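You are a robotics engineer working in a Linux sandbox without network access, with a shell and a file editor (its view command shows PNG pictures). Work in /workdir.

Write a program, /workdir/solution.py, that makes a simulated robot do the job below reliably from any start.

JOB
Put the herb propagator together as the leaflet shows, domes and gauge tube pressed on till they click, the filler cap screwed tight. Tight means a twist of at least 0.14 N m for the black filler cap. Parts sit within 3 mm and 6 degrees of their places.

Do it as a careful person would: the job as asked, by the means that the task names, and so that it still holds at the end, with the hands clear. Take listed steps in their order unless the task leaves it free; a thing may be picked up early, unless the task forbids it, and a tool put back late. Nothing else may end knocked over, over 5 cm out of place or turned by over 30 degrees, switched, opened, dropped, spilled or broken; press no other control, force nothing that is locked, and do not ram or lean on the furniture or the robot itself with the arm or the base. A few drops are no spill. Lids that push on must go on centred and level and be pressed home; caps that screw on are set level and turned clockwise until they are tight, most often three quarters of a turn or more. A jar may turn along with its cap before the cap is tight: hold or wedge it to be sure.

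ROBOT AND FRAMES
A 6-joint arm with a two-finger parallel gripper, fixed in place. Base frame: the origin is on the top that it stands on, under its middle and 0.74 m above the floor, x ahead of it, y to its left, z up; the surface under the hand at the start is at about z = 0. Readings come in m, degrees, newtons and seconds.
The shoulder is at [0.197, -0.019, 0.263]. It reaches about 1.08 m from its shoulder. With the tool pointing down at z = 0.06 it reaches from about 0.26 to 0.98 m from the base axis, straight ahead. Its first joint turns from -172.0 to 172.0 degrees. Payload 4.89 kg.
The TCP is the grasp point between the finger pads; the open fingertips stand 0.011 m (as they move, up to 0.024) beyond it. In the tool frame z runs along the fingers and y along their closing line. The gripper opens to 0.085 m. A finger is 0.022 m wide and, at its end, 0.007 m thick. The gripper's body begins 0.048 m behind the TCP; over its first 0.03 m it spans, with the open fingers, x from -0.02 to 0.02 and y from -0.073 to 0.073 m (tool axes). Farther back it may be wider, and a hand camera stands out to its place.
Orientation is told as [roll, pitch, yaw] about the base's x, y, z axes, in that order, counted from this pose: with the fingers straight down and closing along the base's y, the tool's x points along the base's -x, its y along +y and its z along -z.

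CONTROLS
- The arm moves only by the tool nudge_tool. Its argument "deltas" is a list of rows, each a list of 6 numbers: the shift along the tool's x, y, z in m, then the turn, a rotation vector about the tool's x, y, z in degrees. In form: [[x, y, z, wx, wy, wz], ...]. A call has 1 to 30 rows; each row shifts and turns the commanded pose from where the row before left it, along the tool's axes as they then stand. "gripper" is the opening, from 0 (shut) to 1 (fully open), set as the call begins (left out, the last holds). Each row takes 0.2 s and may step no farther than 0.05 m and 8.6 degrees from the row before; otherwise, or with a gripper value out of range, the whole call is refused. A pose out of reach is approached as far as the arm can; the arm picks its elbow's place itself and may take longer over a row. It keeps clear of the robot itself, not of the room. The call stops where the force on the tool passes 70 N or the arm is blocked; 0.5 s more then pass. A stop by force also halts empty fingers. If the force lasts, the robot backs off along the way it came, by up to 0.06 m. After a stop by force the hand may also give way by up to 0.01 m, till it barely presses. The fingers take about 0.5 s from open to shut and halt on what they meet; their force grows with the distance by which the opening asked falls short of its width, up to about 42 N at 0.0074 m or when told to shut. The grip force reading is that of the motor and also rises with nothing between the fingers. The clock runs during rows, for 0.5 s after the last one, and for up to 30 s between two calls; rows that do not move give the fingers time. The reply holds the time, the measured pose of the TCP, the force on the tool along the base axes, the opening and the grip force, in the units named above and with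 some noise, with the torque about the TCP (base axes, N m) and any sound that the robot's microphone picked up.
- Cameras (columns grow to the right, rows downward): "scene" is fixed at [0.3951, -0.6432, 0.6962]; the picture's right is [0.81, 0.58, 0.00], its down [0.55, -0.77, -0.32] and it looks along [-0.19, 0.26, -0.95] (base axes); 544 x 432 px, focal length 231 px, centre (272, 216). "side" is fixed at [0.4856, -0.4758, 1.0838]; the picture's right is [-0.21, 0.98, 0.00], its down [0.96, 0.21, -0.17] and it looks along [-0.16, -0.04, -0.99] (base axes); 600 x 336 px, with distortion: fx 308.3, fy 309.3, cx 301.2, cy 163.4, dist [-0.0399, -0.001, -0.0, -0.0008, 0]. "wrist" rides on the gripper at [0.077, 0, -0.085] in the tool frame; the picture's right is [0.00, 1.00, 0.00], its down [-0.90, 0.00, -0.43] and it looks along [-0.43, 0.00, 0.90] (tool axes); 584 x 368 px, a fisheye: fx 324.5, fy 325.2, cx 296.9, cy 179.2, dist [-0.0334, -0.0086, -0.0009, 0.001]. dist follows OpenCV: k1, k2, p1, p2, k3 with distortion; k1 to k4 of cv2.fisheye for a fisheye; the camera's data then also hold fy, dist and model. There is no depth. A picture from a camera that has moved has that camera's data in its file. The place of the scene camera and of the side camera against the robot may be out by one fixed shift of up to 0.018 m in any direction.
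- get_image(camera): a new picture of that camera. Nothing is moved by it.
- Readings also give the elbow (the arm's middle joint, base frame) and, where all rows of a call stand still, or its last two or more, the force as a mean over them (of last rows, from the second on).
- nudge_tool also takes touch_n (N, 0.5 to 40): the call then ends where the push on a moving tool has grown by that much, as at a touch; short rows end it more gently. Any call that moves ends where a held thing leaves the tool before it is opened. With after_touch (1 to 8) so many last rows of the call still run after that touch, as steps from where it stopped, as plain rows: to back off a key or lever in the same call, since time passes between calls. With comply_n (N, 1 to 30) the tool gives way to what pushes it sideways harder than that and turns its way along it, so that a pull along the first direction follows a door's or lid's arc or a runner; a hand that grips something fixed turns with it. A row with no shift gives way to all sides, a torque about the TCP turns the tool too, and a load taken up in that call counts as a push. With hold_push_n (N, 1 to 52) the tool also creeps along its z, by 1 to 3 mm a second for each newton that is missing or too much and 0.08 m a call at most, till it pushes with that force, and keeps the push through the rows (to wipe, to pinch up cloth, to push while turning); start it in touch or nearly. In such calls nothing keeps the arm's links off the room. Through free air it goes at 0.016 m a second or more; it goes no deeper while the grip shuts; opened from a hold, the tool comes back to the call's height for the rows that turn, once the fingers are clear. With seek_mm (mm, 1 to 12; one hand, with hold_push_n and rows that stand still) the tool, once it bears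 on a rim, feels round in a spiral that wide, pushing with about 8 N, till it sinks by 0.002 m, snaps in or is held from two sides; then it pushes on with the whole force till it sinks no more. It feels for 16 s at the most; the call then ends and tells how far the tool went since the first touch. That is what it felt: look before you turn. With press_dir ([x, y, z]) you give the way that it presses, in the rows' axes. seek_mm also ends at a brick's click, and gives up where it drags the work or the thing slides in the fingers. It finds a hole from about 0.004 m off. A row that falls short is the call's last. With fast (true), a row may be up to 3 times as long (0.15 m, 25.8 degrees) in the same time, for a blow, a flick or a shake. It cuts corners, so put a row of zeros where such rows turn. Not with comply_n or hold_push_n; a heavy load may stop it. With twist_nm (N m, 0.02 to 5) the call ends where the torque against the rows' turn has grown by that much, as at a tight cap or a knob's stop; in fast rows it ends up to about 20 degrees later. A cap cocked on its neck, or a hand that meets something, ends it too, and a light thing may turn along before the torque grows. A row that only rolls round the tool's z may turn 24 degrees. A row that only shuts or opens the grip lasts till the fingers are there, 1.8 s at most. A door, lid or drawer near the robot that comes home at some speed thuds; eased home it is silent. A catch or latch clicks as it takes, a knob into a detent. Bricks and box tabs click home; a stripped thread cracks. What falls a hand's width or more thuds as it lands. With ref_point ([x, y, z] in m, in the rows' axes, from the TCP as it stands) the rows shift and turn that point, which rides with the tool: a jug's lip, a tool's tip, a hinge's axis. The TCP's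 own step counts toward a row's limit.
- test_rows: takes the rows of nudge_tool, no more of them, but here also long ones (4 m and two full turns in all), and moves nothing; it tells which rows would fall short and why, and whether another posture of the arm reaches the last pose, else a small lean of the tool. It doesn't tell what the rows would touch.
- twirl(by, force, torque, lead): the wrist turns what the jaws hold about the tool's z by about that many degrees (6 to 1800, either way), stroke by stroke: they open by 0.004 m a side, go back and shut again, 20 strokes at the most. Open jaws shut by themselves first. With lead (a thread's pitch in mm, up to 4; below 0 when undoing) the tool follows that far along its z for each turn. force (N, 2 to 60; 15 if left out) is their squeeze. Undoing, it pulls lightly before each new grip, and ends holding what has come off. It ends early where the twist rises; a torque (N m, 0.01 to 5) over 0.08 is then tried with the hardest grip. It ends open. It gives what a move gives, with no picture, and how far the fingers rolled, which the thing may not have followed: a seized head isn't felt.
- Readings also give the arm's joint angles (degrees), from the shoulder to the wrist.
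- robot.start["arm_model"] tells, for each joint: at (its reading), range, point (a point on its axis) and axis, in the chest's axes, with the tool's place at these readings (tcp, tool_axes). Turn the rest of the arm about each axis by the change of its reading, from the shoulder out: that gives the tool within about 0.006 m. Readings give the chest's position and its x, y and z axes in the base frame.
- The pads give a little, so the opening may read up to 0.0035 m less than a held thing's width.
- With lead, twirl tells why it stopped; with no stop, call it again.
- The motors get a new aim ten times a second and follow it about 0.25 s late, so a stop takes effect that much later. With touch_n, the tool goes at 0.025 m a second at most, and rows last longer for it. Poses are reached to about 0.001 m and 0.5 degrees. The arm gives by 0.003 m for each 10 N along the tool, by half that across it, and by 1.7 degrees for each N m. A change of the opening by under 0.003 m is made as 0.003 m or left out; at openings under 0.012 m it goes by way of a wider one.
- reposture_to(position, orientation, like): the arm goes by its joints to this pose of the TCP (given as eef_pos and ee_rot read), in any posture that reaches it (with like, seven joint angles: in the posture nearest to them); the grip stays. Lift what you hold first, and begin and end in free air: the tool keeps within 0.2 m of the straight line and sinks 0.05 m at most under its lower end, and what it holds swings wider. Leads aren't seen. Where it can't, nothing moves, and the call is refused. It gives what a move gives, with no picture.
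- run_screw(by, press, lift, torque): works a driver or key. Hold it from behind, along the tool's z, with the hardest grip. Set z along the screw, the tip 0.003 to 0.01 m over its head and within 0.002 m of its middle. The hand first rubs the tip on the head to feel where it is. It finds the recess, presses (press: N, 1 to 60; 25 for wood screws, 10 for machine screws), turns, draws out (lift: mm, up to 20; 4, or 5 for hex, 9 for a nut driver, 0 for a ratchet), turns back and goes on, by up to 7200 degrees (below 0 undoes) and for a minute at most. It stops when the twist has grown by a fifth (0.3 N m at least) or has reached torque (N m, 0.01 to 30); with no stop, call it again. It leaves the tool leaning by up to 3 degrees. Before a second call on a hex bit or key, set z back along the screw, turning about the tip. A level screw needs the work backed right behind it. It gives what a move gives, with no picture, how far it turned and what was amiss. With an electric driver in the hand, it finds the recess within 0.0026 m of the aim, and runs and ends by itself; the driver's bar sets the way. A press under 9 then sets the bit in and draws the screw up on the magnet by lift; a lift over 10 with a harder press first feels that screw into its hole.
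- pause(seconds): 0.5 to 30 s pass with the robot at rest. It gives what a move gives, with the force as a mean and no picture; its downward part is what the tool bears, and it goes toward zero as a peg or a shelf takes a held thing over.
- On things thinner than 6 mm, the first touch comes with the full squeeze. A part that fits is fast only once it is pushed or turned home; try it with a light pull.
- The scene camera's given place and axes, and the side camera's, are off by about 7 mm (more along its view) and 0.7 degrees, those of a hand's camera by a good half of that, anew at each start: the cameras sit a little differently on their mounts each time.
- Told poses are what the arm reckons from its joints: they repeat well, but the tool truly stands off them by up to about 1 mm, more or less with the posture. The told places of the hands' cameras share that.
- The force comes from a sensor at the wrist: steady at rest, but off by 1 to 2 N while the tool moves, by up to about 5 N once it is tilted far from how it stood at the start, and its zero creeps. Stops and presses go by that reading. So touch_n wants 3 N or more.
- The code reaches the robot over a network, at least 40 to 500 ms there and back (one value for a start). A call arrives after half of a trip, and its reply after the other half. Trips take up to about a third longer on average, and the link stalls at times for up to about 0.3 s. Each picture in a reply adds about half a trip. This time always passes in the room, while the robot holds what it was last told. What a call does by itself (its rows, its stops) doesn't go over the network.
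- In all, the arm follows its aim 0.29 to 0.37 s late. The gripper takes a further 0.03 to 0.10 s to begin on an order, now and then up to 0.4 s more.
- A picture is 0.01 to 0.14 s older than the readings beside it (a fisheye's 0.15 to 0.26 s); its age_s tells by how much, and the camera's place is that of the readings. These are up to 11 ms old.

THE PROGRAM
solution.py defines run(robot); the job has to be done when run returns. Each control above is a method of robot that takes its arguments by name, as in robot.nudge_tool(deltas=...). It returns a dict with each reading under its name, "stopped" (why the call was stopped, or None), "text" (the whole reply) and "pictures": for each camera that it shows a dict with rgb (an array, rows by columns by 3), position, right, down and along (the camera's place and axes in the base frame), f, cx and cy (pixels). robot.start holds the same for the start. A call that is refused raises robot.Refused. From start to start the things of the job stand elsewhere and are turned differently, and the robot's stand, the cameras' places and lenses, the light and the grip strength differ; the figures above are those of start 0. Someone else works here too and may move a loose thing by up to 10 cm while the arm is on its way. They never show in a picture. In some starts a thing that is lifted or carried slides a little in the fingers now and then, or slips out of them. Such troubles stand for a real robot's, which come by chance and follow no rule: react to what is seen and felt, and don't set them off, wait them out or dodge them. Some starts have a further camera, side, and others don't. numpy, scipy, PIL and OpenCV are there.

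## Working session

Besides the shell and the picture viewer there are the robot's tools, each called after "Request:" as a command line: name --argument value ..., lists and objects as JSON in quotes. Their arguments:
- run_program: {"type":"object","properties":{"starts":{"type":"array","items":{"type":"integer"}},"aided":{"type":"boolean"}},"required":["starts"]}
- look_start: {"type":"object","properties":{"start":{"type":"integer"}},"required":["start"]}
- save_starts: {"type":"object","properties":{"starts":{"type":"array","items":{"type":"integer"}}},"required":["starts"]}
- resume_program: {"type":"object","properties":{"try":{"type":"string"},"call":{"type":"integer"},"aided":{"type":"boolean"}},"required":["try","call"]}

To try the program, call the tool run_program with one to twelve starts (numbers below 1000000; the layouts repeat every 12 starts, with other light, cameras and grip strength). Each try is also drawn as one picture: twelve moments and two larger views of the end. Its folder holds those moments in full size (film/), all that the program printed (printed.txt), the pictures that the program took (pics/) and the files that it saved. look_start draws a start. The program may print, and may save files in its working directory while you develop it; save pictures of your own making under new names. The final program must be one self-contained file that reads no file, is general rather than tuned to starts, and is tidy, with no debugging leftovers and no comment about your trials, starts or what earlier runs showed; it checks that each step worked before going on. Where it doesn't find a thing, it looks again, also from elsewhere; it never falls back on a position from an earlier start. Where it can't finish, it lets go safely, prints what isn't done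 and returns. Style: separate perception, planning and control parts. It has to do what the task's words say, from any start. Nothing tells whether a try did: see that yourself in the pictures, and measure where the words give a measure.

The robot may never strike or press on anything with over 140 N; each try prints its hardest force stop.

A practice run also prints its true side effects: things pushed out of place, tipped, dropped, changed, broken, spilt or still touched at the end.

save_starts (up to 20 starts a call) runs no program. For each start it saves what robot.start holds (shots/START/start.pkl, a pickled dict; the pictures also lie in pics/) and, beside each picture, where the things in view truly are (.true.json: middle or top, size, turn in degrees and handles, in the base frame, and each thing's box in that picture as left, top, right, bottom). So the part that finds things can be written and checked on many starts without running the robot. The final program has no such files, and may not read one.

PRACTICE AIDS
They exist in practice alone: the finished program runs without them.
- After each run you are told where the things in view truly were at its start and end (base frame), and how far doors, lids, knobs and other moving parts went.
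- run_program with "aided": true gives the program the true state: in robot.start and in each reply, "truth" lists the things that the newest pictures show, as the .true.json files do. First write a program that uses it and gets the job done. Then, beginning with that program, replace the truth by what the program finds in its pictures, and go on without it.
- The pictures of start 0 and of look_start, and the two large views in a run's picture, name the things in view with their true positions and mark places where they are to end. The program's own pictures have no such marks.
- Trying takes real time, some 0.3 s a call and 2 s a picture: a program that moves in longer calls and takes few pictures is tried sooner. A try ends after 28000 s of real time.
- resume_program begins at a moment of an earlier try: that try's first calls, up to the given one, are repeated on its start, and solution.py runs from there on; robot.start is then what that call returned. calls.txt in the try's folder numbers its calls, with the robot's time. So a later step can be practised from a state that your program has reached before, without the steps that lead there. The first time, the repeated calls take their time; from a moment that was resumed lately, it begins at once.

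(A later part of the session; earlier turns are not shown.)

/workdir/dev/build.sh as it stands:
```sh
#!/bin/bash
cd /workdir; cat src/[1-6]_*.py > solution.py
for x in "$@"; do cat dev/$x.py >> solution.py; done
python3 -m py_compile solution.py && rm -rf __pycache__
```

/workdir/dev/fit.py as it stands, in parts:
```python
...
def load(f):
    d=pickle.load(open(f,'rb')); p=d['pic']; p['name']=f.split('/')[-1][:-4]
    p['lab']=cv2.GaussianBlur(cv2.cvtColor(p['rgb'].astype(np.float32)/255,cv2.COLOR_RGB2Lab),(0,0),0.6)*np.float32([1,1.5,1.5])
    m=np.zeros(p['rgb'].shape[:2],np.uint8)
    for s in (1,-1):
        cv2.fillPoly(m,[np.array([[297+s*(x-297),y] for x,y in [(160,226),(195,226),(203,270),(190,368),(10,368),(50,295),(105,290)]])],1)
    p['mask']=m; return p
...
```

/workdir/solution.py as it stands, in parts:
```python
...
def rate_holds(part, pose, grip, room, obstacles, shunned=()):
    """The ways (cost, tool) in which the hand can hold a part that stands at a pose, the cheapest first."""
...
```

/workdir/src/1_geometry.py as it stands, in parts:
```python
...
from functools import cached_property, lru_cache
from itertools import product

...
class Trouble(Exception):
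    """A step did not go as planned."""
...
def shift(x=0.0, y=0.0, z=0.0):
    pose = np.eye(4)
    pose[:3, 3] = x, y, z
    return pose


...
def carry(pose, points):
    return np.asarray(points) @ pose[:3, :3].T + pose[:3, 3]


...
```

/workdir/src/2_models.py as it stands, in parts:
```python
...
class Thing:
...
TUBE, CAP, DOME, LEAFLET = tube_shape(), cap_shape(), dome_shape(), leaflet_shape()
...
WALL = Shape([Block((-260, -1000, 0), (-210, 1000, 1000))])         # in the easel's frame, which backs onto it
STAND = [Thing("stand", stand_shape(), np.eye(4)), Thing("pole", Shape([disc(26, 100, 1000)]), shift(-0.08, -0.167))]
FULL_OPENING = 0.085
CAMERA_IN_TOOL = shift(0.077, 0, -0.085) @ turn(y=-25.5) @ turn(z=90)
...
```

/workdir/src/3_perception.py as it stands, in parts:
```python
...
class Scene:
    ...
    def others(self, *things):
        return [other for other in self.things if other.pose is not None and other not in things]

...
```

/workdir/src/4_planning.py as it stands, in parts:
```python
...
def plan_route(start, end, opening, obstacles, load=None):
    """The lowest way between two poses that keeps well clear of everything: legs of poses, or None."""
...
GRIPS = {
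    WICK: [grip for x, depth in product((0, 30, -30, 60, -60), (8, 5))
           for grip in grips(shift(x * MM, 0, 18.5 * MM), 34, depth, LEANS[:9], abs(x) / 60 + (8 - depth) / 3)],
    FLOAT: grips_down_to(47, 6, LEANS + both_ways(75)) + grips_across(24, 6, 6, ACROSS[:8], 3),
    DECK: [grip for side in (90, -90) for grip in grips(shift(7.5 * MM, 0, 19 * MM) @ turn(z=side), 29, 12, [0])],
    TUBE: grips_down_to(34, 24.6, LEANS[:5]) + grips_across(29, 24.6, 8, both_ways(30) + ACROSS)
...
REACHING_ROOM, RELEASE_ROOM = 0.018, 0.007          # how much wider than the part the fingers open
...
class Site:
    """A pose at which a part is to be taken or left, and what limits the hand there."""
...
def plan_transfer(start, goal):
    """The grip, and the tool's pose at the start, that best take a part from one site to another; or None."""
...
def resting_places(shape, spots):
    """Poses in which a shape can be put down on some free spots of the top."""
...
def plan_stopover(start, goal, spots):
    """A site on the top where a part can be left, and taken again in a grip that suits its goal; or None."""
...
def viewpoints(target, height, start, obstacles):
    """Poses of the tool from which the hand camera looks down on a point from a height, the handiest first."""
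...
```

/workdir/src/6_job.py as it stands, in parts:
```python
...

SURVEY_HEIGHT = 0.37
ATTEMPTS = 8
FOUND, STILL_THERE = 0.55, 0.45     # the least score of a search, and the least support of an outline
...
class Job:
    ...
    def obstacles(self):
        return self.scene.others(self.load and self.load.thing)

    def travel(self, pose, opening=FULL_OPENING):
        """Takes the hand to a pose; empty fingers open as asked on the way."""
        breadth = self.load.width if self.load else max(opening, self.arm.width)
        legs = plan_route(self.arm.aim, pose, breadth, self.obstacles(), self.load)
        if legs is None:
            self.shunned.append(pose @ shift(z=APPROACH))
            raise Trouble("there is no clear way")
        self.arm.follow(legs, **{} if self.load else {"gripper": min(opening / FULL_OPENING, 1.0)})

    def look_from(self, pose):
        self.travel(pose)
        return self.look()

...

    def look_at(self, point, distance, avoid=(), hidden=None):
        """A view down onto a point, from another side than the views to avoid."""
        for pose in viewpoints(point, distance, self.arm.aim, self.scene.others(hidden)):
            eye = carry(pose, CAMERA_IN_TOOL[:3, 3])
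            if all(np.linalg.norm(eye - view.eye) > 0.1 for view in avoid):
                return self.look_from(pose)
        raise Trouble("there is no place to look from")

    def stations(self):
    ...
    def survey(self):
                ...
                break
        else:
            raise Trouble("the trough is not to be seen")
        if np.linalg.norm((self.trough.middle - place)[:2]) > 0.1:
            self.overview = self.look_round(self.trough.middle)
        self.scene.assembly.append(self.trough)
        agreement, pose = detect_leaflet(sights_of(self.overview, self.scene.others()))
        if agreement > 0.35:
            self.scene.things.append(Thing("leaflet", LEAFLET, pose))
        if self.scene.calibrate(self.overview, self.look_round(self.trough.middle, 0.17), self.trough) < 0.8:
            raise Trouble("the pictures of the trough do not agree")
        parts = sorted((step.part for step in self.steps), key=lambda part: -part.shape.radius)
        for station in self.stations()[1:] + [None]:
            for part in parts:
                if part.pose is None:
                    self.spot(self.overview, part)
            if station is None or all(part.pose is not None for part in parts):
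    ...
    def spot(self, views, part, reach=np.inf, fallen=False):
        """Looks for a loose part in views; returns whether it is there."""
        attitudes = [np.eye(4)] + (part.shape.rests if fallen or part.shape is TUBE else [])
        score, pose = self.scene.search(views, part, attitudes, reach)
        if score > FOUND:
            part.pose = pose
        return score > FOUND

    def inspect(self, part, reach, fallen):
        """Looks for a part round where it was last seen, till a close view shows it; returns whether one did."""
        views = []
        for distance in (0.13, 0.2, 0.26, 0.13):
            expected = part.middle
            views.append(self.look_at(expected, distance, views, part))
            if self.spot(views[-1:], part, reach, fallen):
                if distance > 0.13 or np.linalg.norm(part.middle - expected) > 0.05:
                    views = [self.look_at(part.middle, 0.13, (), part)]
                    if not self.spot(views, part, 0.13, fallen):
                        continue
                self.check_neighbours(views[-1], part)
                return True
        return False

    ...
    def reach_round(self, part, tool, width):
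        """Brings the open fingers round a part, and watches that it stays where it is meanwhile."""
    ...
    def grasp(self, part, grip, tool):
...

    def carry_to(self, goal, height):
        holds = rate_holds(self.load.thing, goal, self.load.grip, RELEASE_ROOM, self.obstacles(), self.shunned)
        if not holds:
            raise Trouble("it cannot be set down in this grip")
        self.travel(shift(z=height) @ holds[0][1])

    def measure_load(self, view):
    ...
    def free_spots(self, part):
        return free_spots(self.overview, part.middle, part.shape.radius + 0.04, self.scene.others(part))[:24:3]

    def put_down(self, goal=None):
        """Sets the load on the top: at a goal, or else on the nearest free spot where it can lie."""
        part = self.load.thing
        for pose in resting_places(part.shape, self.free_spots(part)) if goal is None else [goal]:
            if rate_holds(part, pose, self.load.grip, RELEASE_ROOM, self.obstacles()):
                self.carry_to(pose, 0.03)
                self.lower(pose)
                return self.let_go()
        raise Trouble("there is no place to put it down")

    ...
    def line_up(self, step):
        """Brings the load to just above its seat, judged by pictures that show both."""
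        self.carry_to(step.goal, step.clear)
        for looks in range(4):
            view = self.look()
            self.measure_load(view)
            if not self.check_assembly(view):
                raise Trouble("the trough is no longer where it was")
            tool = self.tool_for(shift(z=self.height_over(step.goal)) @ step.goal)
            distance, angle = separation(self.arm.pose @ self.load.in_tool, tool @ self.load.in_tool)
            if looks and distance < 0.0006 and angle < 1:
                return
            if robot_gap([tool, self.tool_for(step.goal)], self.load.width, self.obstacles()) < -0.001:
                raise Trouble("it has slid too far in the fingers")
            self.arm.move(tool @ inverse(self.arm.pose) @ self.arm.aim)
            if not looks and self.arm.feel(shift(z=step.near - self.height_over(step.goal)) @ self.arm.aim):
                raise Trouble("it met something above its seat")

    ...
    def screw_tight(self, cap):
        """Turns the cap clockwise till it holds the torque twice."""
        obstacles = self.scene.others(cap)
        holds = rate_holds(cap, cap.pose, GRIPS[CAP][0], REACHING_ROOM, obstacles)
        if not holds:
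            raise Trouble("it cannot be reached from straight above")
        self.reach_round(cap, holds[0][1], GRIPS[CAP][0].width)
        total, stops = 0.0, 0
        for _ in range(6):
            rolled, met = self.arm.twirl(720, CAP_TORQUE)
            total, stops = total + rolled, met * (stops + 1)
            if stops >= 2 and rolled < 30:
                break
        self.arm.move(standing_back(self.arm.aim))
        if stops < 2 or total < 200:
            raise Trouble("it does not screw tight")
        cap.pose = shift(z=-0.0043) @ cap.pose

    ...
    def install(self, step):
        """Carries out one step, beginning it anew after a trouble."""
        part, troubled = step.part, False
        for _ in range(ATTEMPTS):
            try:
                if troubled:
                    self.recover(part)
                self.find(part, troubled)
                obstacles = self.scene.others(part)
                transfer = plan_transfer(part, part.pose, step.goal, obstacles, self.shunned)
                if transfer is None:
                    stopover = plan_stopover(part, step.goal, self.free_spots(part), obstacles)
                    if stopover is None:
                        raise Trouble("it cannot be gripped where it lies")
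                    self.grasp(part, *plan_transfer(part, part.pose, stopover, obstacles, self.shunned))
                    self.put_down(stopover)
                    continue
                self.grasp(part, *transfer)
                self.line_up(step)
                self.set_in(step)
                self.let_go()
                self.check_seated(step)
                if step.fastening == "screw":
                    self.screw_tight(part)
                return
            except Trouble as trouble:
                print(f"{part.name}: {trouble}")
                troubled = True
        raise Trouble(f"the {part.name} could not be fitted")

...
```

```bash
cd /workdir && python3 - <<'EOF'
import re
s=open('src/6_job.py').read()
def rep(a,b,n=1):
    global s
    assert s.count(a)>=1,a
    s=s.replace(a,b)
rep('[STAND]','STAND')
rep('''            self.scene.things.append(Thing("leaflet", LEAFLET, pose))''','''            self.scene.things += [Thing("leaflet", LEAFLET, pose), Thing("wall", WALL, pose)]''')
rep('''    def look_at(self, point, distance, avoid=(), hidden=None):
        """A view down onto a point, from another side than the views to avoid."""
        for pose in viewpoints(point, distance, self.arm.aim, self.scene.others(hidden)):
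            eye = carry(pose, CAMERA_IN_TOOL[:3, 3])
            if all(np.linalg.norm(eye - view.eye) > 0.1 for view in avoid):
                return self.look_from(pose)
        raise Trouble("there is no place to look from")
''','''    def look_at(self, point, height, avoid=(), hidden=None):
        """A view down onto a point, from another side than the views to avoid."""
        poses = (pose for pose in viewpoints(point, height, self.arm.aim, self.scene.others(hidden))
                 if all(np.linalg.norm(carry(pose, CAMERA_IN_TOOL[:3, 3]) - view.eye) > 0.1 for view in avoid))
        for pose in islice(poses, 12):
            if self.route_to(pose):
                return self.look_from(pose)
        raise Trouble("there is no place to look from")
''')
rep('''    def travel(self, pose, opening=FULL_OPENING):
        """Takes the hand to a pose; empty fingers open as asked on the way."""
        breadth = self.load.width if self.load else max(opening, self.arm.width)
        legs = plan_route(self.arm.aim, pose, breadth, self.obstacles(), self.load)
''','''    def site(self, part, pose=None, **limits):
        return Site(part, part.pose if pose is None else pose, self.scene.others(part), shunned=self.shunned, **limits)

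    def seat(self, step):
        return self.site(step.part, step.goal, leaving=True, steepest=47)

    def route_to(self, pose, opening=FULL_OPENING):
        breadth = self.load.width if self.load else max(opening, self.arm.width)
        return plan_route(self.arm.aim, pose, breadth, self.obstacles(), self.load)

    def travel(self, pose, opening=FULL_OPENING):
        """Takes the hand to a pose; empty fingers open as asked on the way."""
        legs = self.route_to(pose, opening)
''')
rep('''        for distance in (0.13, 0.2, 0.26, 0.13):
            expected = part.middle
            views.append(self.look_at(expected, distance, views, part))
            if self.spot(views[-1:], part, reach, fallen):
                if distance > 0.13 or np.linalg.norm(part.middle - expected) > 0.05:
                    views = [self.look_at(part.middle, 0.13, (), part)]''','''        for height in (CLOSE, 0.28, 0.34, CLOSE):
            expected = part.middle
            views.append(self.look_at(expected, height, views, part))
            if self.spot(views[-1:], part, reach, fallen):
                if height > CLOSE or np.linalg.norm(part.middle - expected) > 0.05:
                    views = [self.look_at(part.middle, CLOSE, (), part)]''')
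rep('SURVEY_HEIGHT = 0.37\n','SURVEY_HEIGHT, CLOSE = 0.37, 0.2\n')
rep('''    def carry_to(self, goal, height):
        holds = rate_holds(self.load.thing, goal, self.load.grip, RELEASE_ROOM, self.obstacles(), self.shunned)
        if not holds:
            raise Trouble("it cannot be set down in this grip")
        self.travel(shift(z=height) @ holds[0][1])
''','''    def carry_to(self, site, height):
        hold = site.hold(self.load.grip)
        if hold is None:
            raise Trouble("it cannot be set down in this grip")
        self.travel(shift(z=height) @ hold[1])
''')
rep('''    def put_down(self, goal=None):
        """Sets the load on the top: at a goal, or else on the nearest free spot where it can lie."""
        part = self.load.thing
        for pose in resting_places(part.shape, self.free_spots(part)) if goal is None else [goal]:
            if rate_holds(part, pose, self.load.grip, RELEASE_ROOM, self.obstacles()):
                self.carry_to(pose, 0.03)
''','''    def put_down(self, goal=None):
        """Sets the load on the top: at a goal, or else on the nearest free spot where it can lie."""
        part = self.load.thing
        for pose in resting_places(part.shape, self.free_spots(part)) if goal is None else [goal]:
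            site = self.site(part, pose, leaving=True)
            if site.hold(self.load.grip):
                self.carry_to(site, 0.03)
''')
rep('self.carry_to(step.goal, step.clear)','self.carry_to(self.seat(step), step.clear)')
rep('''        obstacles = self.scene.others(cap)
        holds = rate_holds(cap, cap.pose, GRIPS[CAP][0], REACHING_ROOM, obstacles)
        if not holds:
            raise Trouble("it cannot be reached from straight above")
        self.reach_round(cap, holds[0][1], GRIPS[CAP][0].width)''','''        hold = self.site(cap).hold(GRIPS[CAP][0])
        if hold is None:
            raise Trouble("it cannot be reached from straight above")
        self.reach_round(cap, hold[1], GRIPS[CAP][0].width)''')
rep('''                obstacles = self.scene.others(part)
                transfer = plan_transfer(part, part.pose, step.goal, obstacles, self.shunned)
                if transfer is None:
                    stopover = plan_stopover(part, step.goal, self.free_spots(part), obstacles)
                    if stopover is None:
                        raise Trouble("it cannot be gripped where it lies")
                    self.grasp(part, *plan_transfer(part, part.pose, stopover, obstacles, self.shunned))
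                    self.put_down(stopover)
''','''                transfer = plan_transfer(self.site(part), self.seat(step))
                if transfer is None:
                    stopover = plan_stopover(self.site(part), self.seat(step), self.free_spots(part))
                    if stopover is None:
                        raise Trouble("it cannot be gripped where it lies")
                    self.grasp(part, *plan_transfer(self.site(part), stopover))
                    self.put_down(stopover.pose)
''')
open('src/6_job.py','w').write(s)
g=open('src/1_geometry.py').read().replace('from itertools import product','from itertools import islice, product');open('src/1_geometry.py','w').write(g)
EOF
dev/build.sh debug
```

```text
(no output)
```

Request:
run_program --starts '[6]' --aided true

```text
start 6: the program ran to its end; ended at 832 s after 333 calls; force stops 0; side effects: gr dome2 is still touched; picture: runs/016_start6/film.png
truly, at the start (base frame, m): green herb trough middle [0.548, -0.108, 0.035], turned -152.0 degrees; felt wick bar middle [0.778, -0.499, 0.009], turned 82.0 degrees; red float middle [0.3, -0.383, 0.034], turned -127.0 degrees; cream pot deck middle [0.572, -0.34, 0.01], turned -170.0 degrees; orange basil pot middle [0.921, -0.357, 0.033], turned 12.0 degrees; yellow thyme pot middle [0.778, -0.105, 0.033], turned 14.0 degrees; blue mint pot middle [0.897, -0.207, 0.033], turned 112.0 degrees; clear dome middle [0.284, -0.104, 0.031], turned 15.0 degrees; clear dome middle [0.24, -0.297, 0.031], turned -153.0 degrees; clear dome middle [0.142, -0.276, 0.031], turned -44.0 degrees; clear gauge tube middle [0.38, -0.301, 0.013], turned 74.0 degrees; black filler cap middle [0.201, -0.122, 0.008], turned -73.0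 degrees; herb propagator leaflet middle [0.52, -0.564, 0.133], turned -180.0 degrees
truly, at the end (base frame, m): green herb trough middle [0.548, -0.109, 0.035], turned -152.0 degrees; felt wick bar middle [0.548, -0.109, 0.015], turned -152.0 degrees; red float middle [0.428, -0.172, 0.04], turned -114.0 degrees; cream pot deck middle [0.524, -0.123, 0.056], turned -152.0 degrees; orange basil pot middle [0.613, -0.077, 0.058], turned 38.0 degrees; yellow thyme pot middle [0.55, -0.109, 0.058], turned 12.0 degrees; blue mint pot middle [0.459, 0.002, 0.074], turned 138.0 degrees; clear dome middle [0.55, -0.109, 0.103], turned 17.0 degrees; clear dome middle [0.613, -0.077, 0.103], turned -93.0 degrees; clear dome middle [0.461, 0.001, 0.119], turned 53.0 degrees; clear gauge tube middle [0.429, -0.173, 0.076], turned 102.0 degrees; black filler cap middle [0.671, -0.044, 0.065], turned 121.0 degrees
dome of the orange pot: it is not to be made out in the fingers
dome of the orange pot: it does not go into its seat
dome of the blue pot: it does not click
dome of the blue pot: it does not go into its seat
dome of the blue pot: the arm stopped on its way (out of reach)
dome of the blue pot: the arm stopped on its way (out of reach)
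dome of the blue pot: the arm stopped on its way (out of reach)
dome of the blue pot: the arm stopped on its way (out of reach)
dome of the blue pot: the arm stopped on its way (out of reach)
dome of the blue pot: the arm stopped on its way (out of reach)
Stopped: the dome of the blue pot could not be fitted. Not done: dome of the blue pot.
```

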